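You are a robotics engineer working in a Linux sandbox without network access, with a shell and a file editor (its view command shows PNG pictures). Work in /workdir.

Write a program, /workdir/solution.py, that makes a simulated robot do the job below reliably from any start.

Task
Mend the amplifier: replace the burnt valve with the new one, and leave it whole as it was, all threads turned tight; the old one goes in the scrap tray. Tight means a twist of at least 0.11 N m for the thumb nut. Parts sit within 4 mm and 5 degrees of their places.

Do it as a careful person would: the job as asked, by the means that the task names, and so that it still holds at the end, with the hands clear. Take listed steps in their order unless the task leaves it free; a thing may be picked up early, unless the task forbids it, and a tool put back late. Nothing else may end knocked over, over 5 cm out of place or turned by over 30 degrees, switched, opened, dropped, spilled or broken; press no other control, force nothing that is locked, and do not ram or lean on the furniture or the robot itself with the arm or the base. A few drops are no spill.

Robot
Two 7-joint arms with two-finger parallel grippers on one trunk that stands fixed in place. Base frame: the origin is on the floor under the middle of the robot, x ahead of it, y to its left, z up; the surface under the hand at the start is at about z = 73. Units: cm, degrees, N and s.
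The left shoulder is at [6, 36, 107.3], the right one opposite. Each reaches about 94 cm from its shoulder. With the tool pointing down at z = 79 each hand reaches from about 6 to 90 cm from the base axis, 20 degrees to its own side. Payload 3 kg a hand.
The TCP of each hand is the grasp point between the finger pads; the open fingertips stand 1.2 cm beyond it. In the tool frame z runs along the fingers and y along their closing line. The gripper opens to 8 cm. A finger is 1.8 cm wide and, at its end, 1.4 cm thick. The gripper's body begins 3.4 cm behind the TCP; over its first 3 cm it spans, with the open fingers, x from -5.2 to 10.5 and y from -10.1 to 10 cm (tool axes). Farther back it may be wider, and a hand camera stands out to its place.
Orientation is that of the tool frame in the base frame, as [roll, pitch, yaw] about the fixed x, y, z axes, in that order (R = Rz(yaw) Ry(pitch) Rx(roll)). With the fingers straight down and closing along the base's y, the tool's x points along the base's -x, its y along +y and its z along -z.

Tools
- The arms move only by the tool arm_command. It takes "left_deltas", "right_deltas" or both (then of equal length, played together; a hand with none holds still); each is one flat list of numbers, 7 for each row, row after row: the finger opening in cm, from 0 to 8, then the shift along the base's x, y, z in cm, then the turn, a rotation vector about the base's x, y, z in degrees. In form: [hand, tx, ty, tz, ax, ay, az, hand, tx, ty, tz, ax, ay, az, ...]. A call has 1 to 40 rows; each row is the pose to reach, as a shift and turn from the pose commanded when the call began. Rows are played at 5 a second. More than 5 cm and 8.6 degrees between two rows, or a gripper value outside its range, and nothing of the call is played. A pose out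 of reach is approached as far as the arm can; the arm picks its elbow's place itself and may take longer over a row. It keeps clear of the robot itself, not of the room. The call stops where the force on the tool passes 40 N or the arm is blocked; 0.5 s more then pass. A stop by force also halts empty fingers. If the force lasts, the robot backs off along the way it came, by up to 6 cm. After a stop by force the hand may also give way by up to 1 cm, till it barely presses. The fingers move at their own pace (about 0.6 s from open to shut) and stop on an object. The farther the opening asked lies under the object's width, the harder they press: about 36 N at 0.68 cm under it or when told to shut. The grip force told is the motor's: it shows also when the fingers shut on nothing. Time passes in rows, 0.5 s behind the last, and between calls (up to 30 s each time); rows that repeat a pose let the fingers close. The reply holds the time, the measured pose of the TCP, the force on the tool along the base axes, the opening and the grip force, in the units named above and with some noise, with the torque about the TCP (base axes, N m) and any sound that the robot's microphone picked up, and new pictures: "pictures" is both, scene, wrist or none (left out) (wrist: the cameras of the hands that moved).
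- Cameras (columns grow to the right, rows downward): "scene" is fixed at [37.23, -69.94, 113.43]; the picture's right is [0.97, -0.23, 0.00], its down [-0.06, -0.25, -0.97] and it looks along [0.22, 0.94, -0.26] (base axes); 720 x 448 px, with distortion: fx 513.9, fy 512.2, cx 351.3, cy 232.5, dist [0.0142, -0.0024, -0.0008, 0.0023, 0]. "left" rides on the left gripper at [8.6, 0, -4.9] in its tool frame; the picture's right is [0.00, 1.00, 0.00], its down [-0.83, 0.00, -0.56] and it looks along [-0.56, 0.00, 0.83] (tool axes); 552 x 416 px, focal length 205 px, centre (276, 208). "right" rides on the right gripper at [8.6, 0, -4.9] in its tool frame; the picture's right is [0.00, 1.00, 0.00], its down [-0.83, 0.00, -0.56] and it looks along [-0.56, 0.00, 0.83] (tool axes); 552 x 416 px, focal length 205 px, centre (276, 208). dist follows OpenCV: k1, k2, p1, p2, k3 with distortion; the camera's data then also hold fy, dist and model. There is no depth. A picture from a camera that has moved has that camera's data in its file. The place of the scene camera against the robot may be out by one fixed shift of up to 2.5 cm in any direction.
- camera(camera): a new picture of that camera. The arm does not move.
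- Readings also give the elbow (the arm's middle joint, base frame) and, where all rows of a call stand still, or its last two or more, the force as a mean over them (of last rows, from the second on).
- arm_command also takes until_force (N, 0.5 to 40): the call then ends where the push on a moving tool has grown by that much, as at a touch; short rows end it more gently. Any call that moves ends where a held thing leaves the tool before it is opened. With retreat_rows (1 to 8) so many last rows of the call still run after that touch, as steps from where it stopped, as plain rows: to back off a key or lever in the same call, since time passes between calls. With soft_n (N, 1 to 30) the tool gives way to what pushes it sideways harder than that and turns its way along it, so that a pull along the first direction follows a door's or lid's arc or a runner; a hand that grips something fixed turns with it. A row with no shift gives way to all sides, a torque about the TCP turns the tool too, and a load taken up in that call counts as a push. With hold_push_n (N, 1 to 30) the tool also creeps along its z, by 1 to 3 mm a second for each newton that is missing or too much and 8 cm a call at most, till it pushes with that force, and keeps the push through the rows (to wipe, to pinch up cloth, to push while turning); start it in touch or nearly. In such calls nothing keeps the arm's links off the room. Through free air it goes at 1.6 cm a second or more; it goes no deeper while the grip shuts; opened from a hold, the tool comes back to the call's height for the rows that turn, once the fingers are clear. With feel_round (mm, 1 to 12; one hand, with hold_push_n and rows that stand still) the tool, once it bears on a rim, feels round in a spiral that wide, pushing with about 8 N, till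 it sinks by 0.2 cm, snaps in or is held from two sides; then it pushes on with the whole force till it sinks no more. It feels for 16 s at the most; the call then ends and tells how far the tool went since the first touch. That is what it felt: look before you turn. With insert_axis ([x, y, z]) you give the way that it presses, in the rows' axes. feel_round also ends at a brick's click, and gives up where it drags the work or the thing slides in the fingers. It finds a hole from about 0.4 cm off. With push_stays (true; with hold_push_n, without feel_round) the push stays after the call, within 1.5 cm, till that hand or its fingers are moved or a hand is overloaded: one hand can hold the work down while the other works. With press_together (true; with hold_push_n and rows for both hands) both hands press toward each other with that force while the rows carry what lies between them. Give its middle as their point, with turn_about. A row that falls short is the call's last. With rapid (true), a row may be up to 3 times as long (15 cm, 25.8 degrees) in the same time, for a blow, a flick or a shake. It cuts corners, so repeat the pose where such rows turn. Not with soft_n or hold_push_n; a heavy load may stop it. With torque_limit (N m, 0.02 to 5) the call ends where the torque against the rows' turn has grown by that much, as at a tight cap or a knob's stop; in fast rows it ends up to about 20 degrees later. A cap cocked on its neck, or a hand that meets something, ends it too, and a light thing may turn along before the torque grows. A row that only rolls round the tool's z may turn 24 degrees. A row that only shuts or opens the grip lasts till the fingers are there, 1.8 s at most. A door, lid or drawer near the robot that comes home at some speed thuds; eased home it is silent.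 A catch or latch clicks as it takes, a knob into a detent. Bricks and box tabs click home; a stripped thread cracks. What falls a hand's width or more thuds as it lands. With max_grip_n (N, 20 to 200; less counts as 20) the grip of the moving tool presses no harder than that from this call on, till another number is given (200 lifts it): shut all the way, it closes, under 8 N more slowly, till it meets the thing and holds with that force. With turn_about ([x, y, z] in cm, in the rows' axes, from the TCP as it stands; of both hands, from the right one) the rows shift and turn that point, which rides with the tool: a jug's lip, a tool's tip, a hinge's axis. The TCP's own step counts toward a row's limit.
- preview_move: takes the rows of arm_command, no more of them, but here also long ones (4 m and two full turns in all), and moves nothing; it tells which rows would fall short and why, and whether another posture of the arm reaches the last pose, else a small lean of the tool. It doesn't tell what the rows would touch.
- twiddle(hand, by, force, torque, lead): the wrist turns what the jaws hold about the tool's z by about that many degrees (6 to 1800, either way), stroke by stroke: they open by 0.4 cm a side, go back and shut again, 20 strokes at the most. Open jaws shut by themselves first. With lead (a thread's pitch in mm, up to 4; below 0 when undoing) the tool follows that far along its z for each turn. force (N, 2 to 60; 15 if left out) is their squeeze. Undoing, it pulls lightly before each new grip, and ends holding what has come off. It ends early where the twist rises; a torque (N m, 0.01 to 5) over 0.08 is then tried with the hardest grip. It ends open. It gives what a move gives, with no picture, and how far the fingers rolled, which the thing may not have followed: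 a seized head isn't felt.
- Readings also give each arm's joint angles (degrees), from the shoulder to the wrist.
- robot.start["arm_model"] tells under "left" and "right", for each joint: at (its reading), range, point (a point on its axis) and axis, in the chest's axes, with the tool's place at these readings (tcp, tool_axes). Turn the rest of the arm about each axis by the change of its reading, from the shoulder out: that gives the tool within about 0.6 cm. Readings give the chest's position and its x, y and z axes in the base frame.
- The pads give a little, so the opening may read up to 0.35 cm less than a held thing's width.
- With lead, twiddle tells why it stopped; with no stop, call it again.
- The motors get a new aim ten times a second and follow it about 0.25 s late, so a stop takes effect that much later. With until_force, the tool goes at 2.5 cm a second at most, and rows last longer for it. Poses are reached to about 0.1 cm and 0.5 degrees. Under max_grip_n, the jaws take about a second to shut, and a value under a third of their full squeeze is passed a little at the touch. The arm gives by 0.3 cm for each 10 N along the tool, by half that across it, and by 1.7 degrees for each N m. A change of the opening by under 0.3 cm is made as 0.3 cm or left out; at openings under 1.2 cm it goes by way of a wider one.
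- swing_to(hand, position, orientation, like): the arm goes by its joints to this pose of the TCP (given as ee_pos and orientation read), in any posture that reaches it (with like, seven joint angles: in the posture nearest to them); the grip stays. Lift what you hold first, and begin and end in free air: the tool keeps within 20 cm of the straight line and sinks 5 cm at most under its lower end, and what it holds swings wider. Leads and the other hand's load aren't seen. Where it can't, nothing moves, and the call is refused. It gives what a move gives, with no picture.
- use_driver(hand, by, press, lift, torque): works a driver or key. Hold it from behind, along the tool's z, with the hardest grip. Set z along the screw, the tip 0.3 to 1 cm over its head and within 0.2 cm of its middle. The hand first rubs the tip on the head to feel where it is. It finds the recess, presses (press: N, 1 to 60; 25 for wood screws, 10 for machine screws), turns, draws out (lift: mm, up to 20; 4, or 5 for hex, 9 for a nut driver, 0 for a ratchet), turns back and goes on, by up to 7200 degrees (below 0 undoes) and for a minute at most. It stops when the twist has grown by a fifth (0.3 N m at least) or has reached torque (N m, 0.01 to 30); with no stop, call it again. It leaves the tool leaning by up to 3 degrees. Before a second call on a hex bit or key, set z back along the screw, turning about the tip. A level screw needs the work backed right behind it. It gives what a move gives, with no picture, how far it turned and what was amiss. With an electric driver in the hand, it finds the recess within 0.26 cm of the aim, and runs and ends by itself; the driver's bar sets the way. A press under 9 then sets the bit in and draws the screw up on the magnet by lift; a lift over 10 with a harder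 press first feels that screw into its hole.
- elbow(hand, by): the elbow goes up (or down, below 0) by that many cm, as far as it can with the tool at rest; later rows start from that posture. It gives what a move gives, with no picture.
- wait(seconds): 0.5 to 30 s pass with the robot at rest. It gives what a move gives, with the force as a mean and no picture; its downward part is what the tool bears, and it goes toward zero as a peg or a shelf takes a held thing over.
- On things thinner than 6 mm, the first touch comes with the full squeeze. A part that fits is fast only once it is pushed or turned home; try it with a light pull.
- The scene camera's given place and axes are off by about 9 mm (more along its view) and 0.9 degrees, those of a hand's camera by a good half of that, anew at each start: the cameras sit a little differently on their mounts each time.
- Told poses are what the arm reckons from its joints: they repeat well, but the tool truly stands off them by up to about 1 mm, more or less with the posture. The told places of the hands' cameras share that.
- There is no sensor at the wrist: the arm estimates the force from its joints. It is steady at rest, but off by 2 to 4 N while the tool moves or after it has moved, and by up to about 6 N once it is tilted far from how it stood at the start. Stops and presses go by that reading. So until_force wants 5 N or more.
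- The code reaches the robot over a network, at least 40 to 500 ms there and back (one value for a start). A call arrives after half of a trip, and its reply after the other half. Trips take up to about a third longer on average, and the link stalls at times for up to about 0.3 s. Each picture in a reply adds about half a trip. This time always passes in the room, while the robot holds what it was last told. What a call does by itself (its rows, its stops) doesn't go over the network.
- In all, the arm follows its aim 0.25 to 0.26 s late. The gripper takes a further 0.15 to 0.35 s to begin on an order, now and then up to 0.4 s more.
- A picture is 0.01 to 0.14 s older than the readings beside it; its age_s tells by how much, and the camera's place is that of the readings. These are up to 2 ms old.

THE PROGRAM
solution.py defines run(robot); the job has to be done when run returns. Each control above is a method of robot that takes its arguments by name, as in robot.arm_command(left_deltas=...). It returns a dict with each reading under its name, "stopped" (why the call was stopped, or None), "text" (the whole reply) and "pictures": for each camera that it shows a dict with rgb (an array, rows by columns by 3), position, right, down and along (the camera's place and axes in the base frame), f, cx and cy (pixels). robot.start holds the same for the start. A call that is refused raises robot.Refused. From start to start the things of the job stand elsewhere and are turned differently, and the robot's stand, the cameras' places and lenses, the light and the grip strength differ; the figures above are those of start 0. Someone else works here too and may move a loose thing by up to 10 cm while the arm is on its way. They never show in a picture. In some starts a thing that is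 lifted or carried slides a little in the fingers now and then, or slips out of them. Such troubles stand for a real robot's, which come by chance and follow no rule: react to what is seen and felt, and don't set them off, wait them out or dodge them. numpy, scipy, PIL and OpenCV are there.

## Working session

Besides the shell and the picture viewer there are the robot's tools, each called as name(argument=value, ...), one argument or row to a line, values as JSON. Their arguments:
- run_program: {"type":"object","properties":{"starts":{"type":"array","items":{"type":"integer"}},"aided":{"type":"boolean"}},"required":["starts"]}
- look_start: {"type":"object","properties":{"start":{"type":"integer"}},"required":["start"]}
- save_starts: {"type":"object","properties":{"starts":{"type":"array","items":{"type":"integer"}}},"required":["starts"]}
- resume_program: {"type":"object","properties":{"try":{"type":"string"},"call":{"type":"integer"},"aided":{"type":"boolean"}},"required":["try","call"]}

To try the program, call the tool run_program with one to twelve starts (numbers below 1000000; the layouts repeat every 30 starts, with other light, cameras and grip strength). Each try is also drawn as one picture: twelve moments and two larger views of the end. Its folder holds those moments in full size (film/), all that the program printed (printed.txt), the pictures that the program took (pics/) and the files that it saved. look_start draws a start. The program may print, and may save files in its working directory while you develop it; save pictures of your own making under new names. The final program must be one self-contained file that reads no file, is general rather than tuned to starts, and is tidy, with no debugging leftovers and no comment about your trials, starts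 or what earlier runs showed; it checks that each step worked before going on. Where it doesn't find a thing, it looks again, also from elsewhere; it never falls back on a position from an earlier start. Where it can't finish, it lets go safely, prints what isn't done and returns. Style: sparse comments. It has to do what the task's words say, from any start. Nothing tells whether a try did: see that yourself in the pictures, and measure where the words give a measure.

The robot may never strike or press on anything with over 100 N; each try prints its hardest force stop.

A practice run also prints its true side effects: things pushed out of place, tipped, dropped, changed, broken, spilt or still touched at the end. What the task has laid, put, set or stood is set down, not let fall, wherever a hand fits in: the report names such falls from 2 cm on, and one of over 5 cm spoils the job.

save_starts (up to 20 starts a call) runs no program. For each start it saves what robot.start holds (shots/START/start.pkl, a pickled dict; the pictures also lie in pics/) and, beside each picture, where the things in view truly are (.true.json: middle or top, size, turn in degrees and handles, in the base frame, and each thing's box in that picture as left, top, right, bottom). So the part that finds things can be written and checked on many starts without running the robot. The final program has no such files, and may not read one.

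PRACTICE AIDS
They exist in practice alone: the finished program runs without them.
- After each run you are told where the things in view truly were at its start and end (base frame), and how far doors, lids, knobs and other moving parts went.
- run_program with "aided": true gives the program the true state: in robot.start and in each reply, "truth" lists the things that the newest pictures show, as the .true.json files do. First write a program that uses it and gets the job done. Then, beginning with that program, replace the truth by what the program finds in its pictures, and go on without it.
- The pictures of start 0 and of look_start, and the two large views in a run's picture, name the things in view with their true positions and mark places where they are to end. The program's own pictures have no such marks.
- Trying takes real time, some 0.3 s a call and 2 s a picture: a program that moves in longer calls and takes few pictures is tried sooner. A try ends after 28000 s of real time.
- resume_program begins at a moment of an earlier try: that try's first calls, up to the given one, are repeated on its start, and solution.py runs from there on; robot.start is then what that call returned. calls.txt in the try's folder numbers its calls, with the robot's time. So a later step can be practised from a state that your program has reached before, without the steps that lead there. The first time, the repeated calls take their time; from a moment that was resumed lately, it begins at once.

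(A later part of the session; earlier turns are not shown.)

```bash
cd /workdir; cat src/see.py src/arm.py
```

```text
# Pictures

def ramp(value, low, high):
    return np.clip((value - low) / (high - low), 0, 1)


def camera_axes(picture):
    return np.array([picture[name] for name in ("right", "down", "along")], float)


def balanced(rgb):
    """The picture with the camera's colour cast taken out, judged by the green of the bench."""
    for least, most, spread in ((0.09, 0.35, 0.42), (0.1, 0.45, 0.25)):
        red, green, blue = cv2.split(np.log(rgb + 1))
        tint = green - (red + blue) / 2
        bench = (tint > least) & (tint < most) & (np.abs(red - blue + 0.11) < spread)
        if bench.mean() > 0.05:
            rgb = rgb * np.float32([104, 132, 116]) / np.median(rgb[bench], 0)
    return rgb


class View:
    """A hand camera's picture, sorted into colour classes."""

    def __init__(self, picture, tcp, mount):
        self.picture, self.tcp = picture, tcp
        self.remount(mount)
        self.rgb = rgb = balanced(cv2.GaussianBlur(picture["rgb"].astype(np.float32), (0, 0), 0.6))
        hue, sat, val = cv2.split(cv2.cvtColor(rgb, cv2.COLOR_RGB2HSV))

        def hues(low, high, soft):
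            return ramp(np.abs(wrap(hue - (low + high) / 2)), (high - low) / 2 + soft, (high - low) / 2)

        warm, chroma = (rgb[..., 0] + 4) / (rgb[..., 1] + 4), sat * val
        grey = ramp(rgb[..., 1] - rgb[..., 0], 0.13 * val + 3, 0.07 * val + 2) * ramp(sat, 0.4, 0.25)
        glare = hues(25, 60, 8) * ramp(sat, 0.08, 0.16) * ramp(np.maximum(val, picture["rgb"].max(2)), 190, 220)
        self.classes = {
            "bench": (hues(115 - 33 * ramp(val, 100, 70), 170, 12) * ramp(sat, 0.09, 0.14)
                      * ramp(chroma, 8, 14) * ramp(chroma, 56, 46)),
            "brass": np.maximum(glare, hues(40, 60, 5) * ramp(sat, 0.28, 0.42) * ramp(val, 45, 100)),
            "olive": np.maximum(glare, hues(37, 68, 8) * ramp(sat, 0.2, 0.55) * ramp(val, 20, 50)),
            "orange": hues(18, 34, 5) * ramp(sat, 0.55, 0.65) * ramp(val, 60, 90),
            "red": hues(-8, 12, 6) * ramp(sat, 0.45, 0.6) * ramp(val, 50, 80),
            "blue": hues(200, 230, 10) * ramp(sat, 0.25, 0.35),
            "brown": ramp(warm, 0.95, 1.08) * ramp(val, 130, 95) * ramp(chroma, 55, 40),
            "dark": ramp(val, 115, 85) * np.maximum(grey, ramp(val, 45, 30)),
            "grey": grey * ramp(val, 45, 70),
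            "light": grey * ramp(val, 90, 130),
        }
        self.classes["other"] = 1 - self.classes["bench"]
        ridges = cv2.morphologyEx(val, cv2.MORPH_TOPHAT, np.ones((17, 17)))
        self.classes["thin"] = self.classes["grey"] * ramp(ridges, 15, 50)
        self.classes["black"] = np.maximum(self.classes["dark"], self.classes["brown"])
        self.limits = np.array(rgb.shape[1::-1]) - 1

    def remount(self, mount):
        """Place the camera by its mounting: its lever from the TCP and the error of its axes."""
        axes = camera_axes(self.picture)
        self.origin = self.tcp + mount[:3] @ axes
        self.axes = Rotation.from_rotvec(mount[3:], degrees=True).as_matrix() @ axes

    def project(self, points):
        q = (points - self.origin) @ self.axes.T
        centre = self.picture["cx"] - 0.5, self.picture["cy"] - 0.5
        return q[..., :2] / np.maximum(q[..., 2:], 0.5) * self.picture["f"] + centre

    def inside(self, pixels, margin=2):
        return ((pixels >= margin) & (pixels <= self.limits - margin)).all(-1)

    def cut_off(self, points):
        """Disregard the picture from these points down."""
        self.limits[1] = self.project(points)[:, 1].min()
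        return self

    def in_line(self, centres, points, radius):
        """Which of the centres lie in a line of sight with one of the points."""
        rays = (centres - self.origin) / norm(centres - self.origin, axis=1, keepdims=True)
        misses = [norm(np.cross(rays, point - self.origin), axis=1) for point in points]
        return np.min(misses + [np.full(len(rays), np.inf)], 0) < radius

    def covers(self, body, points):
        """Which of the points lie within the body's outline."""
        mask, hull = np.zeros(self.rgb.shape[:2]), np.int32(cv2.convexHull(np.float32(self.project(body))).round())
        cv2.fillConvexPoly(mask, hull, 1)
        return self.sample(cv2.polylines(mask, [hull], True, 1, 5), self.project(points)) > 0.5

    def sample(self, image, pixels):
        flat = pixels.reshape(-1, 2).astype(np.float32)
        rows = np.resize(flat, (len(flat) // 1024 + 1, 1024, 2))
        out = cv2.remap(np.float32(image), rows, None, cv2.INTER_LINEAR)
        return out.reshape(-1, *image.shape[2:])[:len(flat)].reshape(pixels.shape[:-1] + image.shape[2:])

    def shows(self, name, points):
        return self.sample(self.classes[name], self.project(points))


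def likeness(view, marks, centres, yaw):
    """How well the marks (class, weight, points) of a thing match the view, at most 1, for each centre."""
    total = sum(weight * view.shows(name, centres[:, None] + points @ spin(UP, yaw).T).mean(1)
                for name, weight, points in marks)
    return total / sum(weight for _, weight, _ in marks if weight > 0)


def search(view, marks, centre, radius, step, yaws, allowed=None):
    """The best matching place around a centre, and its likeness."""
    centre, turn = np.array(centre, float), abs(yaws[1] - yaws[0]) if len(yaws) > 1 else 0
    for _ in range(3):
        spread = step * np.arange(-np.ceil(radius / step), np.ceil(radius / step) + 1)
        centres = centre + grid(spread, spread, [0])
        if allowed:
            centres, allowed = centres[allowed(centres)], None
            if not len(centres):
                return Place(centre), 0.0
        scores = np.array([likeness(view, marks, centres, yaw) for yaw in yaws])
        i, j = np.unravel_index(scores.argmax(), scores.shape)
        centre, yaw = centres[j], yaws[i]
        radius, step, turn = step, step / 2.5, turn / 2.5
        yaws = yaw + turn * np.arange(-2, 3) if turn else [yaw]
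    return Place(centre, yaw), float(scores.max())


def outline(view, pieces):
    """Samples along the pieces' outlines: the piece, two point numbers and a share between them."""
    samples, first = [], 0
    for k, piece in enumerate(pieces):
        pixels = view.project(piece)
        hull = cv2.convexHull(np.float32(pixels), returnPoints=False)[:, 0]
        for a, b in zip(hull, np.roll(hull, -1)):
            n = int(min(norm(pixels[b] - pixels[a]), 400) / 4) + 1
            samples += [(k, first + a, first + b, (j + 0.5) / n) for j in range(n)]
        first += len(piece)
    samples = np.array(samples)
    return (*samples[:, :3].astype(int).T, samples[:, 3:])


def colour_edges(view, pixels, colours):
    """Where along each row of pixels its colour class ends, and how clearly."""
    profile = np.zeros(pixels.shape[:2])
    for colour in set(colours) - {""}:
        profile[colours == colour] = view.sample(view.classes[colour], pixels[colours == colour])
    inner = np.cumsum(profile - 0.5, 1)
    best = inner.argmax(1)
    peak = inner.max(1)
    return best, ramp(np.minimum(peak, peak - inner[:, -1]), 1, 5)


def sharp_edges(view, pixels):
    """Where along each row of pixels the picture changes most, and how clearly."""
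    profile = view.sample(view.rgb, pixels)
    change = norm(profile[:, :-12] - profile[:, 12:], axis=2)
    best = change.argmax(1)
    return best + 6, ramp(change.max(1), 6, 25) * (best > 0) * (best < change.shape[1] - 1)


def fit(view, shape, start, leeway, colours=(), sharp=True):
    """Adjust the numbers of shape(numbers) till its outlines lie on edges; also gives the share that does."""
    numbers = start = np.array(start, float)
    scale = view.picture["f"] / norm(np.vstack(shape(start)).mean(0) - view.origin)
    stages = [(2 + cm * scale, True) for cm in (0.8, 0.6, 0.4) if colours] + [(2.75, False), (2.25, False)] * sharp
    for reach, by_colour in stages:
        piece, a, b, share = outline(view, shape(numbers))
        pixels = view.project(np.vstack(shape(numbers)))
        side = pixels[b] - pixels[a]
        spots = pixels[a] + share * side
        normals = side[:, ::-1] * [1, -1] / (norm(side, axis=1, keepdims=True) + 1e-9)
        offsets = np.arange(-reach, reach + 0.01, 0.125)
        across = spots[:, None] + offsets[:, None] * normals[:, None]
        best, clear = colour_edges(view, across, np.array(colours)[piece]) if by_colour else sharp_edges(view, across)
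        seen = view.inside(spots, reach)
        edges, weight = spots + offsets[best, None] * normals, clear * seen

        def misses(trial):
            pixels = view.project(np.vstack(shape(trial)))
            off = ((pixels[a] + share * (pixels[b] - pixels[a]) - edges) * normals).sum(1)
            return np.concatenate([weight * off, 0.3 * (trial - start) / leeway])

        loss = "soft_l1" if by_colour else "cauchy"
        solved = least_squares(misses, numbers, loss=loss, f_scale=reach / 5, x_scale=leeway)
        numbers = solved.x
    return numbers, float((weight * (np.abs(solved.fun[:len(a)]) < 0.4 * reach)).sum() / max(seen.sum(), 8))


class Patch:
    """The part of a view that shows a small brass thing, to be compared with drawings of it."""
    SIZE = 48

    def __init__(self, view, centre):
        pixels = view.project(centre + np.vstack([circle(1.45, 0), circle(1.0, -1, 1)]))
        self.view, self.corner, self.scale = view, pixels.min(0), self.SIZE / np.ptp(pixels, axis=0)
        pixels = self.corner + grid(range(self.SIZE), range(self.SIZE), [0])[:, 1::-1] / self.scale
        metal, light = view.sample(view.classes["olive"], pixels), np.log(view.sample(view.rgb.max(2), pixels) + 8)
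        light = np.clip(light - np.median(light[metal >= min(0.5, metal.max())]), -1.2, 0.5)
        body = cv2.morphologyEx(metal.reshape(self.SIZE, -1), cv2.MORPH_CLOSE, np.ones((13, 13))).ravel()
        self.features = np.array([metal, 1.3 * light * np.minimum(body, view.sample(view.classes["other"], pixels))])
        self.features -= self.features.mean(1, keepdims=True)

    def agreement(self, faces):
        """The share of the patch's variation that is explained by giving each visible face one colour."""
        drawing = np.zeros((self.SIZE, self.SIZE), np.uint8)
        for k in np.argsort([0.001 * k - norm(face.mean(0) - self.view.origin) for k, face in enumerate(faces)]):
            hull = cv2.convexHull(np.float32((self.view.project(faces[k]) - self.corner) * self.scale))
            cv2.fillConvexPoly(drawing, np.int32(16 * hull), int(k) + 1, shift=4)
        sums = np.array([np.bincount(drawing.ravel(), feature) for feature in self.features])
        return (sums ** 2 / np.maximum(np.bincount(drawing.ravel()), 1)).sum() / ((self.features ** 2).sum() + 1e-9)


# The arms

def way_out(rot):
    return UP if rot[2, 2] < -0.96 else -rot[:, 2]


class Arm:
    def __init__(self, robot, side):
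        self.robot, self.side = robot, side
        self.sign = 1 if side == "left" else -1
        self.shoulder = np.array([6, 36 * self.sign])
        self.amp, self.load, self.sounds = None, None, ""
        picture = self.read(robot.start, anew=True)["pictures"][side]
        self.opening = min(self.gap, 8.0)
        self.mount = np.concatenate([camera_axes(picture) @ (picture["position"] - self.pos), np.zeros(3)])

    def read(self, reply, anew=False):
        self.pos = np.array(reply[self.side + "_ee_pos"], float)
        self.rot = Rotation.from_euler("xyz", reply[self.side + "_orientation"], degrees=True).as_matrix()
        self.gap, self.joints = reply[self.side + "_finger_gap"], reply[self.side + "_joint angles"]
        self.sounds += "".join(line for line in reply["text"].splitlines() if line.startswith("heard"))
        if anew:
            self.aim, self.aim_rot = self.pos, self.rot
        return reply

    @property
    def pose(self):
        return frame(self.pos, self.rot)

    def bearing(self, pos):
        return heading(pos[:2] - self.shoulder)

    def facing(self, pos, roll):
        """The upright hand whose last joint stands at about this angle."""
        return upright(self.bearing(pos) + self.sign * roll)

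    def strain(self, pos, rot):
        """How awkward a pose is: about 1 where the arm no longer reaches it."""
        wrist = pos - 20 * rot[:, 2] - level(self.shoulder, 107.3)
        forearm = (wrist / norm(wrist) - np.sqrt(max(0, 1 - wrist @ wrist / 82 ** 2)) * UP) @ rot
        roll, bend = wrap(self.sign * heading(-forearm) + 45) - 45, heading((forearm[2], norm(forearm[:2])))
        reach, spare = norm(wrist[:2]), 35 * norm(rot[:2, 2])
        return (0.1 * max(0, roll - 100 + spare, -170 + spare - roll) + 0.001 * abs(roll + 30)
                + 0.05 * max(0, 32 - bend) + 0.2 * max(0, reach - 76) + 0.02 * max(0, 42 - reach)
                + 0.1 * max(0, -self.sign * self.bearing(pos) - 56))

    def effort(self, grasp, pose, obstacles):
        room = clearance(obstacles, carry(pose, hand(grasp.opening)))
        return grasp.cost + self.strain(*split(pose)) + 1.5 * (room < 0.1) - min(room, 0.7)

    def ranked(self, grasps, pose_of, obstacles, tried=()):
        """The grasps in order of their ease and of the room they leave; those tried in vain come later."""
        def cost(grasp):
            pose = pose_of(grasp)
            return self.effort(grasp, pose, obstacles) + 0.6 * sum(not differ(pose, other, 0.9, 15) for other in tried)

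        return sorted(grasps, key=cost)

    def deltas(self, poses):
        rows = []
        for opening, pos, rot in poses:
            turn = Rotation.from_matrix(rot @ self.aim_rot.T).as_rotvec(degrees=True)
            rows += [float(x) for x in (opening, *(pos - self.aim), *turn)]
        return {self.side + "_deltas": rows}

    def reaches(self, pos, rot):
        rows = self.path(level(pos, ABOVE), rot, 4.0)[::-2][::-1] + [(self.opening, pos, rot)]
        return "every row is in reach" in self.robot.preview_move(**self.deltas(rows))["text"]

    def play(self, poses, **options):
        reply = self.robot.arm_command(**self.deltas(poses), pictures="none", **options)
        self.opening, self.aim, self.aim_rot = poses[-1]
        self.read(reply, anew=bool(reply["stopped"]) or "hold_push_n" in options)
        if self.load and (self.gap < self.load.grasp.width - 0.6 or "left the" in (reply["stopped"] or "")):
            part, self.load = self.load.part, None
            part.near, part.astray = self.pos, True
            raise Setback(f"the {part.name} slipped out of the fingers")
        return reply

    def path(self, pos, rot, step):
        """Rows to a pose, rolling the way that keeps the wrist within its range."""
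        rel = self.aim_rot.T @ rot
        quat = Rotation.from_matrix(rel).as_quat()
        roll = np.degrees(2 * np.arctan2(quat[2], quat[3]))
        wrist = self.joints[6] - self.sign * (self.bearing(pos) - self.bearing(self.pos))
        roll = min(roll + 360.0 * np.arange(-2, 3), key=lambda r: abs(wrist - self.sign * r + 45) + 0.1 * abs(r))
        swing = Rotation.from_matrix(rel @ spin(UP, -roll)).as_rotvec()
        shift, tilt = pos - self.aim, np.degrees(norm(swing))
        per_row = 20 if tilt < 0.01 and norm(shift) < 0.001 else 8
        n = max(1, int(np.ceil(max(norm(shift) / step, np.hypot(tilt, roll) / per_row))))
        return [(self.opening, self.aim + shift * t,
                 self.aim_rot @ Rotation.from_rotvec(swing * t).as_matrix() @ spin(UP, roll * t))
                for t in np.arange(1, n + 1) / n]

    def move(self, pos, rot=None, step=None, **options):
        """Go straight to a pose; tells whether something stopped it."""
        step = step or (2.5 if self.load else 4.0)
        rows = self.path(np.array(pos, float), self.aim_rot if rot is None else rot, step)
        rows.append(rows[-1])
        return any(self.play(rows[k:k + 40], **options)["stopped"] for k in range(0, len(rows), 40))

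    def go(self, pos, rot=None, step=None):
        """A move through free air, which has to arrive."""
        rot = self.aim_rot if rot is None else rot
        for slack in ((0.4, 1.6), (0.8, 4)):
            if self.move(pos, rot, step):
                break
            if not differ(self.pose, frame(pos, rot), *slack):
                return
            self.aim, self.aim_rot = self.pos, self.rot
        raise Setback(f"the {self.side} hand did not get where it was sent")

    def body(self):
        """Points on the hand and its load, in the tool's frame."""
        return np.vstack([hand(self.gap)] + ([carry(self.load.pose, self.load.part.body)] if self.load else []))

    def rise(self, *rots):
        """Up till the hand and its load clear everything on the bench, also in these attitudes."""
        z = max(ABOVE, *(92.5 - (self.body() @ rot[2]).min() for rot in (self.aim_rot, *rots)))
        if self.aim[2] < z - 0.2:
            self.go(level(self.aim, z), step=2.0 if self.load else 3.0)
        return z

    def travel(self, pos, rot, opening=None):
        over = max(self.rise(rot), pos[2])
        if opening and not self.load:
            self.opening = opening
        self.go(level(pos, over), rot)
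        if pos[2] < over:
            self.go(pos)

    def hover(self, place, z, rot=None):
        """Bring the camera over a place, or beside it if the hand is turned, as far as the arm reaches."""
        out = level(place + (5 * X if rot is None else 3 * rot[:, 0]), 0) - level(self.shoulder, 0)
        out *= np.clip(norm(out), 40, 75) / norm(out)
        self.travel(level(self.shoulder, z) + out, upright(0) if rot is None else rot, 8.0)

    def trim(self):
        """Take out the sideways error that a move has left."""
        error = level(self.aim - self.pos, 0)
        if norm(error) > 0.05:
            self.go(self.aim + error)

    def touch(self, z, force=7.0, step=0.25):
        """Sink to z or to the first touch; gives the height of the touch, or None."""
        return self.pos[2] if self.move(level(self.aim, z), step=step, until_force=force) else None

    def reach(self, shift):
        goal = self.aim + shift
        if self.move(goal, step=0.45, until_force=7) and (goal - self.pos) @ shift > 0.25 * norm(shift):
            raise Setback("the fingers met something on their way in")

    def reach_down(self, z):
        self.reach((z - self.aim[2]) * UP)

    def grip(self, load):
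        self.play([(max(0.0, load.grasp.width - 1.3), self.aim, self.aim_rot)] * 3)
        if not -0.3 < self.gap - load.grasp.width < 0.3 + load.grasp.askew:
            self.release(load.grasp.opening)
            raise Setback(f"the fingers did not get hold of the {load.part.name}")
        self.load = load

    def release(self, opening):
        self.load = None
        self.play([(opening, self.aim, self.aim_rot)] * 2)

    def peel_off(self):
        """Let go of a standing valve with a little twist, since its glass may cling to a pad."""
        self.release(4.3)
        self.play([(4.3, self.aim, self.aim_rot @ spin(UP, roll)) for roll in (6, 12, 12, 0, -12, -12, 0, 0)])

    def strokes(self, count, way, axis):
        """Turn a nut off (way 1) or on (way -1) in wide wrist strokes that follow its thread."""
        rolls = np.linspace(-130, 100, 11)[::way * self.sign]
        heights = np.clip(self.aim[2] + way * 0.051 * np.linspace(0, count, 10 * count + 1), 90.3, 90.82)
        for k in range(count):
            zs = heights[10 * k:10 * k + 11]
            rows = [(1.1 if way > 0 else 1.45, level(axis, z), self.facing(axis, q)) for z, q in zip(zs, rolls)]
            rows.append(rows[-1])
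            if k < count - 1:
                rows += [(2.8, level(axis, zs[-1]), self.facing(axis, q)) for q in (*rolls[::-1], rolls[0])]
            if self.play(rows)["stopped"]:
                raise Setback("the hand was stopped while turning a nut")

    def firm_stroke(self, axis):
        """One more stroke that tightens a nut; tells whether the twist rose well past what counts as tight."""
        self.release(2.8)
        self.go(level(axis, 90.3), self.stroke_start(-1, axis))
        self.play([(1.1, self.aim, self.aim_rot)] * 3)
        rows = [(1.1, self.aim, self.aim_rot @ spin(UP, roll)) for roll in np.arange(7, 225, 7)]
        return "torque" in (self.play(rows, torque_limit=0.25)["stopped"] or "")

    def tighten(self, axis):
        """Firm strokes till two in a row have met the stop; tells whether they have."""
        stops = 0
        for _ in range(6):
            stops = stops + 1 if self.firm_stroke(axis) else 0
            if stops == 2 or self.gap < 1.6:
                break
        return stops == 2

    def stroke_start(self, way, axis):
        return self.facing(axis, -130 if way * self.sign > 0 else 100)

    def look(self):
        return View(self.robot.camera(camera=self.side)["pictures"][self.side], self.pos, self.mount)

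    def contorted(self):
        """Whether elbow or wrist have swung far from the posture that the camera was calibrated in."""
        return abs(self.joints[2] - self.joints[0]) > 90 or abs(self.joints[4]) > 110

    def rest(self):
        pos = np.array([45, 46.0 * self.sign, 108])
        with suppress(Setback):
            if norm(self.aim - pos) > 1:
                self.travel(pos, upright(0), 8.0)
        with suppress(Setback):
            if self.pos[2] < 105:
                self.go(level(self.pos, 108), self.rot)
        if norm(self.pos - pos) > 1 or self.contorted():
            self.read(self.robot.swing_to(hand=self.side, position=list(pos), orientation=[180, 0, 180],
                                          like=[-20, -25, 5, 140, 0, 60, -15]), anew=True)
```

```bash
cd /workdir; cat src/things.py
```

```text
# The things of the job

STUDS, STUD_END = corners(2.8, 8.8, 0), circle(0.24, 88.75, 89.87)
SOCKETS = (-4.6, 1.2)
CHASSIS_MARKS = [("blue", 0.5, grid((-4, -1, 2, 5), (-11.6, 11.6), [CHASSIS])),
                 ("bench", -0.6, grid((-5, 0, 5), (-11, 0, 11), [CHASSIS]))]
CAGED_AMP = CHASSIS_MARKS + [("dark", 0.7, grid((-3, -2, 2, 3), (-6, -3, 0, 3, 6), [PLATE]))]
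WHOLE_AMP = CAGED_AMP + [("brass", 1, around(STUDS, circle(0.5, 90.2, n=5)))]
OPEN_AMP = CHASSIS_MARKS + [("blue", 0.5, grid((-4.8, -3.8), np.linspace(-11, 11, 8), [CHASSIS])),
                            ("blue", -0.5, grid((-4, -1, 2, 5), (-13.6, 13.6), [CHASSIS])),
                            ("blue", -0.3, grid([-6.8], np.linspace(-11, 11, 8), [CHASSIS]))]
VALVE_CAP = np.vstack([circle(radius, 0) for radius in (0.3, 0.6, 0.9)])
VALVE_FOOT = grid([-1.2], (-0.7, 0, 0.7), (80.6, 81.3, 82))
LYING = spin(Y, 90)

SHARE = attrgetter("share")
Grasp = namedtuple("Grasp", "pose opening width cost handy turn askew weak", defaults=(0, False, np.eye(3), 0, False))


def stud_marks(nuts, caged):
    """The marks of the four studs, each with its nut or bare."""
    inner, outer = [], []
    for nut in nuts:
        stud = level(nut.seat, 0)
        if nut.fitted:
            inner.append(stud + circle(0.8, 89.5, 90.2, n=12))
            outer.append(stud + circle(1.25, 89.5, 90.2, n=12))
        else:
            inner.append(stud + circle(0.18, 88.9, 89.35, 89.8, n=8))
            outer.append(stud + np.vstack([circle(0.42, 89.4, 89.9, n=8), circle(0.15, 90.15, n=8)]))
        if not caged:
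            inner.append(stud + circle(0.3, 83, 85, 87, 88.4, n=8))
            outer.append(stud + circle(0.65, 83, 85, 87, 88.4, n=8))
    return [("olive", 1, np.vstack(inner)), ("olive", -0.5, np.vstack(outer))]


def tray_block(place):
    return Block(place, (-6.25, 6.25), (-4.25, 4.25), 76.2)


def tray_walls(place, thick):
    return ([Block(place, (-6 - thick, 6 + thick), (side * 3.95, side * (3.95 + thick)), 76.2) for side in (1, -1)]
            + [Block(place, (side * 5.95, side * (5.95 + thick)), (-4, 4), 76.2) for side in (1, -1)])


def nut_pixel(view, top):
    """Where the view shows the middle of a nut's top that is expected near this point, or None."""
    if not view.inside(view.project(top), 15):
        return None
    place, alike = search(view, NUT.marks, top - 0.425 * UP, 2.4, 0.2, [0])
    found, share = fit(view, lambda n: [level(n, top[2]) + circle(n[2], 0)], [*place.xy, 1], np.array([0.5, 0.5, 0.1]))
    return view.project(level(found, top[2])) if alike > 0.5 and share > 0.75 else None


class Look(namedtuple("Look", "height marks pieces grasps colours tilt period step sharp least slack",
                      defaults=(None, (), np.eye(3), 180, 0.8, True, (0.6, 0.4), None))):
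    """How a thing looks in one way of resting, with its origin `height` above the support."""

    def pose(self, place, floor):
        return place.pose(floor + self.height) @ frame(0, self.tilt)

    def outlines(self, pose):
        return [carry(pose, piece) for piece in self.pieces]

    def refine(self, view, place, floor):
        numbers, share = fit(view, lambda n: self.outlines(self.pose(Place(n, n[2]), floor)), [*place.xy, place.yaw],
                             np.array([0.5, 0.5, 4.0]), self.colours, self.sharp)
        return Sighting(self, Place(numbers, numbers[2] if self.period else 0), floor, share)

    def spot(self, view, centre, radius, floor=BENCH, allowed=None):
        """A sighting within a radius of a centre, or None."""
        centre, yaws, refused = level(centre, floor + self.height), np.arange(0, self.period or 1, 10.0), []

        def open_to(centres):
            ok = allowed(centres) if allowed else np.ones(len(centres), bool)
            for xy in refused:
                ok &= norm(centres[:, :2] - xy, axis=1) > 2
            return ok

        for _ in range(3):
            place, alike = search(view, self.marks, centre, radius, self.step, yaws, open_to)
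            if alike < self.least[0]:
                break
            seen = self.refine(view, place, floor) if self.pieces else Sighting(self, place, floor, alike)
            if seen.share > self.least[1] and apart(seen.place.xy, place.xy) < 2:
                return seen
            refused.append(place.xy)
        return None

    def again(self, view, seen):
        here = seen.place.pose(seen.pos[2])
        marks = [(name, weight, points[view.inside(view.project(carry(here, points)))])
                 for name, weight, points in self.marks]
        place, alike = search(view, [mark for mark in marks if len(mark[2])] or self.marks, seen.pos, 0.8, self.step,
                              seen.place.yaw + np.array([-5, 0, 5] if self.period else [0]))
        if alike < self.least[0]:
            return None
        fits = (self.refine(view, start, seen.floor) for start in (place, seen.place))
        good = (new for new in fits if new.share > 0.75 * self.least[1] and not differ(new.pose, seen.pose, 1.0, 15))
        return max(good, key=SHARE, default=None)

    def held(self, view, pose):
        """The pose of the thing near the one expected between the fingers, or None."""
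        def shifted(n):
            return start @ frame(n[:3], Rotation.from_rotvec(n[3:], degrees=True).as_matrix())

        best, most = None, 0.45
        for dx, dz, tilt in sorted(product((0, -0.3, 0.3, -0.6, 0.6), (0, -0.3, -0.6, 0.3), (0, -12, 12)), key=norm):
            start = frame(dz * UP) @ pose @ frame(dx * X, spin(Y, tilt))
            numbers, share = fit(view, lambda n: self.outlines(shifted(n)), np.zeros(6),
                                 np.array([0.5, 0.1, 0.5, 1, 5, 1]), self.colours)
            if share > most:
                best, most = shifted(numbers), share
            if most > 0.72:
                break
        return best


class CageLook(Look):
    def held(self, view, pose):
        """The held cage's pose, from where the foot of its handle stands out from the dark plate."""
        way = np.sign((view.origin - pose[:3, 3]) @ pose[:3, 0])
        xs = np.arange(6.5, 1.0, -0.02)
        line = view.sample(view.rgb.mean(2), view.project(carry(pose, grid(way * xs, (-0.15, 0, 0.15), [0]))))
        line = line.reshape(len(xs), -1).mean(1)
        rise = line[6:] - line[:-6]
        first = np.argmax(rise > 0.4 * rise.max())
        foot = xs[3 + first + rise[first:first + 8].argmax()]
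        return pose @ frame(way * (foot - 3.95) * X) if rise.max() > 20 else None


class NutLook(Look):
    def again(self, view, seen):
        """A nut that glare, shade or a neighbour hides is taken to be there, unless bare bench shows in its place."""
        bare = view.shows("bench", carry(seen.pose, 0.6 * NUT_BODY)).mean() > 0.5
        return None if bare else self.pieces and super().again(view, seen) or seen


class Sighting(namedtuple("Sighting", "look place floor share")):
    @property
    def pose(self):
        return self.look.pose(self.place, self.floor)

    @property
    def pos(self):
        return self.pose[:3, 3]

    def again(self, view):
        """The same thing as another view shows it, or None if it has gone from here."""
        return self.look.again(view, self)

    def hand_pose(self, grasp):
        return self.place.pose(self.floor) @ grasp.pose


def shows_nut(view, centre):
    """Whether there is a brass thing here that is not just the corner of something larger."""
    inner, ring = (np.log(view.sample(view.rgb, view.project(centre + points)) + 10)
                   for points in (circle(0.55, 0, n=10), circle(2.0, 0)))
    same_colour = (np.abs(ring[:, None] - inner).max(2) < 0.12).sum(1) > 2
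    return same_colour.mean() < 0.06 and search(view, ANY_NUT.marks, centre, 0.3, 0.3, [0])[1] > 0.75


def triangulate(views, rough):
    """A nut's sighting in the first view, moved along its line of sight if the other views show it there."""
    origin, floors = views[0].origin, np.append(np.arange(BENCH, PLATE + 1, 0.1), rough.floor)
    centres = origin + np.outer((floors + rough.look.height - origin[2]) / (rough.pos - origin)[2], rough.pos - origin)
    scores = np.mean([likeness(view, rough.look.marks, centres, 0) for view in views[1:]], 0)
    if scores[-1] > scores.max() - 0.25:
        return rough
    best = scores > scores.max() - 0.1
    floor = np.median(floors[best])
    floor = next((known for known in (BENCH, CHASSIS, PLATE) if abs(floor - known) < 0.7), floor)
    return Sighting(rough.look, Place(centres[np.abs(floors - floor).argmin()]), floor, scores.max())


def resting_nut(views, rough):
    """The way of resting and the place that explain a nut's views best."""
    patches = [Patch(view, rough.pos) for view in views]

    def sighting(look, n):
        pose = look.pose(Place(n, n[2]), rough.floor)
        faces = [carry(pose, face) for face in NUT_FACES]
        return Sighting(look, Place(n, n[2]), rough.floor, np.mean([patch.agreement(faces) for patch in patches]))

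    def climb(look, yaw):
        ways = np.diag([1, 1, 70.0])[:3 if look.period else 2]
        best = sighting(look, [*rough.place.xy, yaw])
        for step in np.repeat((0.2, 0.1, 0.05), 3):
            here = np.array([*best.place.xy, best.place.yaw])
            best = max(best, *(sighting(look, here + step * way) for way in (*ways, *-ways)), key=SHARE)
        return best

    return max((climb(look, yaw) for look in RESTING_NUTS for yaw in range(0, look.period or 1, 45)), key=SHARE)


def pinch(height, yaw, flip, lean):
    """The hand, leaning about its closing line, with a small thing at this height well between its pads."""
    inward = spin(Y, lean) @ [-0.7, 0, 0.7] if lean else UP
    corner = spin(Y, lean) @ [0.9 * bool(lean), 0, -1.2]
    pos = height * UP - inward * (height - 0.12) / inward[2] - corner
    return frame(0, spin(UP, yaw)) @ frame(pos, spin(Y, lean) @ upright(flip))


def rescue_grasps(height):
    """Pinches from any side that get a nut out of a corner or from far away."""
    return [Grasp(pinch(height, yaw, flip, lean), 3.0, 1.3, 0.7 + 0.004 * lean, askew=0.7)
            for yaw, flip, lean in product(range(0, 360, 30), (0, 180), (0, 25, 48)) if lean or not flip]


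def nut_grasps():
    from_above = [Grasp(frame(1.42 * UP, upright(yaw)), 3.0, 1.88, handy=True) for yaw in range(0, 360, 15)]
    return from_above + rescue_grasps(0.875)


def tipping_grasps(height, turn, yaws=(0,)):
    """Leaning pinches from which the wrist turns a nut's top upward."""
    return [Grasp(pinch(height, yaw, flip, share * turn), 3.0, 1.88, turn=spin(spin(UP, yaw) @ Y, -turn))
            for yaw, (flip, share) in product(yaws, ((0, 0.66), (180, 0.34)))] + rescue_grasps(height)


def bar_grasps(z, opening, width, offsets):
    return [Grasp(frame([dx, 0, z], upright(flip)), opening, width, 0.3 * bool(dx or flip), not (dx or flip))
            for dx, flip in product(offsets, (0, 180))]


def valve_grasps():
    """The grasp by the base, then skewed, leaning and fingertip grasps for tight corners."""
    grasps, skews, depths = [], sorted(range(-40, 41, 10), key=abs), ((0, 0), (-12, 0.7), (12, 0.7), (0, 1.58))
    for along, flip, skew, (roll, back) in product((-2.1, -1, 0, 1, 2, 3), (0, 180), skews, depths):
        handy = not grasps
        rot = spin(UP, skew) @ spin(X, roll) @ upright(flip)
        askew = (3.3 + 1.8 * abs(np.sin(np.radians(skew)))) / np.cos(np.radians(skew)) - 3.3
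        cost = 0.3 * (not handy) + 0.004 * abs(skew) + 0.02 * abs(along) + 0.3 * back ** 2
        pose = frame([along, 0, 1.55] - back * rot[:, 2], rot)
        grasps.append(Grasp(pose, 4.3 + askew, 2.6 if back > 1 else 3.05, cost, handy, askew=askew, weak=back > 1))
    return grasps


NUT_BODY = np.vstack([circle(0.98, -0.425, 0.425), circle(0.58, -0.875)])
NUT_FACES = [circle(0.98, -0.425, 0.425), circle(0.55, -0.875, -0.425), circle(0.98, 0.425), circle(0.98, -0.425),
             circle(0.55, -0.875), circle(0.25, 0.425), circle(0.25, -0.875)]
NUT = NutLook(0.875, [("brass", 1, circle(0.62, 0.425, n=8)), ("brass", -0.6, circle(1.25, 0.425, n=12)),
                      ("brass", -0.15, circle(0, 0.425, n=1))],
              [NUT_BODY, circle(0.24, 0.425), circle(0.98, 0.425)], nut_grasps(),
              period=0, step=0.3, least=(0.4, 0.5), slack=(0.35, 7))
ANY_NUT = NutLook(0.8, [("olive", 1, circle(0.55, 0, n=10)), ("olive", -0.7, circle(1.6, 0, n=12))], [],
                  period=0, step=0.3, least=(0.55, 0))
RESTING_NUTS = [NUT,
                ANY_NUT._replace(height=0.425, tilt=spin(Y, 180), grasps=tipping_grasps(0.425, 73, range(0, 360, 30))),
                ANY_NUT._replace(height=1.0, tilt=spin(Y, 53), period=360, grasps=tipping_grasps(1.0, 53)),
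                ANY_NUT._replace(height=0.98, tilt=spin(Y, 90), period=360, grasps=tipping_grasps(0.98, 70))]

CAGE = CageLook(9.7, [("dark", 1, grid(np.linspace(-9.5, 9.5, 8), (-3.5, -1.8, 1.8, 3.5), [0])),
                      ("dark", -0.5, border(10.6, 4.6, 0)), ("light", 0.2, grid((-3, -1.5, 0, 1.5, 3), [0], [2.9]))],
                [corners(10, 4, 0)], bar_grasps(12.2, 4.0, 0.92, [0]), ("dark",), least=(0.55, 0.35), slack=(0.25, 1.5))
DAMPER = Look(1.5, [("red", 1, grid(np.linspace(-4.6, 4.6, 6), (-1.6, 0, 1.6), [0])),
                    ("red", -0.7, border(5.6, 2.6, 0))],
              [corners(5, 2, 0, -1.5)], bar_grasps(1.4, 5.5, 3.94, (0, -2, 2, -4, 4)), ("red",),
              least=(0.7, 0.5), slack=(0.2, 2))
TRAY = Look(3.2, [("orange", 1, np.vstack([border(5.8, 3.8, 0), border(5.2, 3.2, 0)])),
                  ("orange", -0.5, border(6.9, 4.9, 0))],
            [np.vstack([corners(6.25, 3.6, 0, -3.1), corners(5.6, 4.25, 0, -3.1)])],
            colours=("orange",), least=(0.4, 0.45))

BESIDE_VALVE = np.vstack([grid((-2.5, -1, 0.5, 2, 3.5), (-2.3, 2.3), [0]), grid((-5.6, 5.6), (-1, 0, 1), [0])])
VALVE = Look(1.55, [("brown", 1, grid((-2.8, -2.1, -1.4), (-1, 0, 1), [0])),
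                    ("grey", 1, grid((0.3, 1.2, 2.1, 3), (-0.7, 0, 0.7), [0])), ("bench", 0.7, BESIDE_VALVE)],
             [circle(1.53, -3.2, -1.0), np.vstack([circle(1.17, -1.0, 3.4), circle(0.6, 4.2)])], valve_grasps(),
             ("brown", "other"), LYING, 360, sharp=False, least=(0.7, 0.36))
BURNT = Look(1.55, [("black", 1, grid((-2.8, -1.6, -0.4, 0.8, 2), (-1, 0, 1), [0])),
                    ("light", 0.7, grid((3.5, 3.9), (-0.6, 0, 0.6), [0])), ("bench", 1, BESIDE_VALVE)],
             [np.vstack([circle(1.53, -3.2, -1.0), circle(1.42, 2.8)]),
              np.vstack([circle(1.42, 3.2), circle(1.0, 4.3)])],
             VALVE.grasps, ("black", "light"), LYING, 360, sharp=False, least=(0.76, 0.56))
STANDING_VALVE = Look(4.4, [], [], [Grasp(frame(6.65 * UP, upright(0)), 4.4, 2.9)])

CAGE_BODY = np.vstack([border(10, 4, -9.7), corners(10, 4, 0, -9.7), grid((-6, -2, 2, 6), [0], [-9.7])])
DAMPER_BODY = np.vstack([border(5, 2, -1.5), corners(5, 2, 0, -1.5)])
VALVE_BODY = np.vstack([circle(1.55, -3.2, -1.0, n=12), circle(1.45, 1.2, 3.5, n=12), circle(0.9, -4.4, 4.4, n=6)])


CAGE_MIDDLE, BAR = -4.85 * UP, 2.5 * UP
EDGES, *FACES = box_edges(np.array([10, 4, 4.85]), CAGE_MIDDLE)
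HANDLE = np.vstack([BAR + grid(np.linspace(-2.4, 2.4, 5), [0], [0]), grid((-3.3, 3.3), [0], (0.7, 1.6))])
FRAMEWORK = np.vstack([EDGES - 0.3 * sum(FACES), grid((-7, -2, 2, 7), (-2, 2), [0])])


def cage_likeness(view, positions, rots):
    """How well the view shows the cage's framework, outline and handle, for each of many poses."""
    def shows(name, points):
        return view.shows(name, positions[:, None] + points @ rots.transpose(0, 2, 1))

    eye = np.einsum("nji,nj->ni", rots, view.origin - positions)
    rim = np.not_equal(*(eye @ normals.T > (EDGES * normals).sum(1) for normals in FACES))
    beyond = (shows("dark", EDGES + 0.4 * sum(FACES)) * rim).sum(1) / np.maximum(rim.sum(1), 1)
    return 0.7 * shows("dark", FRAMEWORK).mean(1) + 0.3 * shows("thin", HANDLE).mean(1) - 0.5 * beyond


def cage_anyhow(views, centre, radius, yaw, n=40000):
    """A sighting of the cage in whatever attitude: the best of many guesses, each improved by trial."""
    rng = np.random.default_rng()
    askew, brood = rng.random(n) < 0.5, 1
    angles = rng.choice((0, 90), n) + askew * rng.normal(0, 25, n), askew * rng.normal(0, 30, n), rng.uniform(0, 360, n)
    turns = Rotation.from_euler("xyz", np.column_stack(angles), degrees=True)
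    positions = centre + rng.uniform(-radius, radius, (n, 3)) - turns.apply(CAGE_MIDDLE)
    positions[:, 2] = BENCH - (CAGE_BODY @ turns.as_matrix()[:, 2].T).min(0) + askew * rng.uniform(-5, 17, n).clip(0)
    for size in 2.5 * 0.8 ** np.arange(18):
        rots = turns.as_matrix()
        sunk = BENCH - 0.3 - positions[:, 2] - (CAGE_BODY @ rots[:, 2].T).min(0)
        scores = np.mean([cage_likeness(view, positions, rots) for view in views], 0) - sunk.clip(0)
        best = scores.reshape(-1, brood).argmax(1) + np.arange(0, len(scores), brood)
        best = best[np.argsort(-scores[best])[:int(100 * size) + 5]]
        pose, brood = frame(positions[best[0]], rots[best[0]]), 6000 // len(best)
        parents = np.repeat(best, brood)
        steps = np.tile(np.linspace(0, size, brood), len(best))[:, None] * rng.normal(size=(len(parents), 6))
        positions, turns = positions[parents] + steps[:, :3], Rotation.from_rotvec(0.12 * steps[:, 3:]) * turns[parents]
    pose = pose @ frame(0, spin(UP, 180 * (abs(wrap(heading(pose[:, 0]) - yaw)) > 90)))
    place = Place.of(pose)
    level_ones = (Sighting(CAGE, place, floor, scores.max()) for floor in (BENCH, 79.2))
    return next((seen for seen in level_ones if not differ(seen.pose, pose, 0.5, 4)),
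                Sighting(TumbledCage.at(inv(place.pose(BENCH)) @ pose), place, BENCH, scores.max()))


class TumbledCage(Look):
    @classmethod
    def at(cls, pose):
        """The cage in this pose above its place, with pinches all round the bar of its handle."""
        tilt, grasps = pose[:3, :3], []
        for (lean, opening), side, flip in product(((0, 4), (25, 4), (45, 2.6), (60, 2), (70, 1.9)), (1, -1), (0, 180)):
            hold = pose @ frame(BAR, spin(X, side * lean)) @ frame(0.004 * lean * UP, upright(flip))
            grasps.append(Grasp(hold, opening, 0.92, 0.01 * lean + 1 + hold[2, 2], turn=tilt.T))
        return cls(pose[2, 3], [], [], grasps, tilt=tilt, slack=(1, 5))

    def again(self, view, seen):
        return seen if view.shows("thin", carry(seen.pose, HANDLE)).mean() > 0.3 else None

    def held(self, view, pose):
        """The held cage's pose after it has swung about its bar."""
        poses = np.array([pose @ frame(BAR, spin(X, swing)) @ frame(-BAR) for swing in range(-90, 91, 3)])
        return poses[cage_likeness(view, poses[:, :3, 3], poses[:, :3, :3]).argmax()]


class Part:
    """A movable thing: the arm that fits it, its seat on the amplifier (x, y, yaw, floor), and where it is."""

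    def __init__(self, name, look, body, arm, seat=None, parking=None, yaws=(0, 45, -45, 90, -90, 135, -135, 180),
                 sure=0, lookout=97):
        self.name, self.look, self.body, self.arm = name, look, body, arm
        self.seat, self.parking, self.yaws, self.sure, self.lookout = seat, parking, yaws, sure, lookout
        self.fitted, self.yaw = seat is not None, seat[2] if seat else 0.0
        self.near, self.berth, self.tried, self.laid, self.astray = None, None, [], [], False

    def spot(self, view, centre, radius, floor=BENCH, allowed=None):
        seen = self.look.spot(view, centre, radius, floor, allowed)
        if seen and self.look.period == 180:
            seen.place.yaw = self.yaw + wrap(seen.place.yaw - self.yaw, 180)
        return seen

    def home(self):
        (x, y, yaw, floor), amp = self.seat, self.arm.amp
        return Sighting(self.look, Place(amp.at(x, y), amp.yaw + yaw), floor, 1)

    def at_home(self, seen):
        return bool(seen) and not differ(seen.pose, self.home().pose, 0.35, 3.5)


class Load:
    """A part in the fingers: its pose in the tool's frame, and the attitude to lay it down in."""

    def __init__(self, part, look, grasp=None):
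        self.part, self.look, self.grasp = part, look, grasp or look.grasps[0]
        self.pose = inv(self.grasp.pose) @ look.pose(Place([0, 0]), 0)
        self.attitude = self.grasp.turn @ look.tilt

    def hand_for(self, pose):
        return split(pose @ inv(self.pose))

    def laid_at(self, place):
        """The part's pose when it is laid on the bench at this place."""
        return place.pose(BENCH - (self.part.body @ self.attitude[2]).min()) @ frame(0, self.attitude)
```

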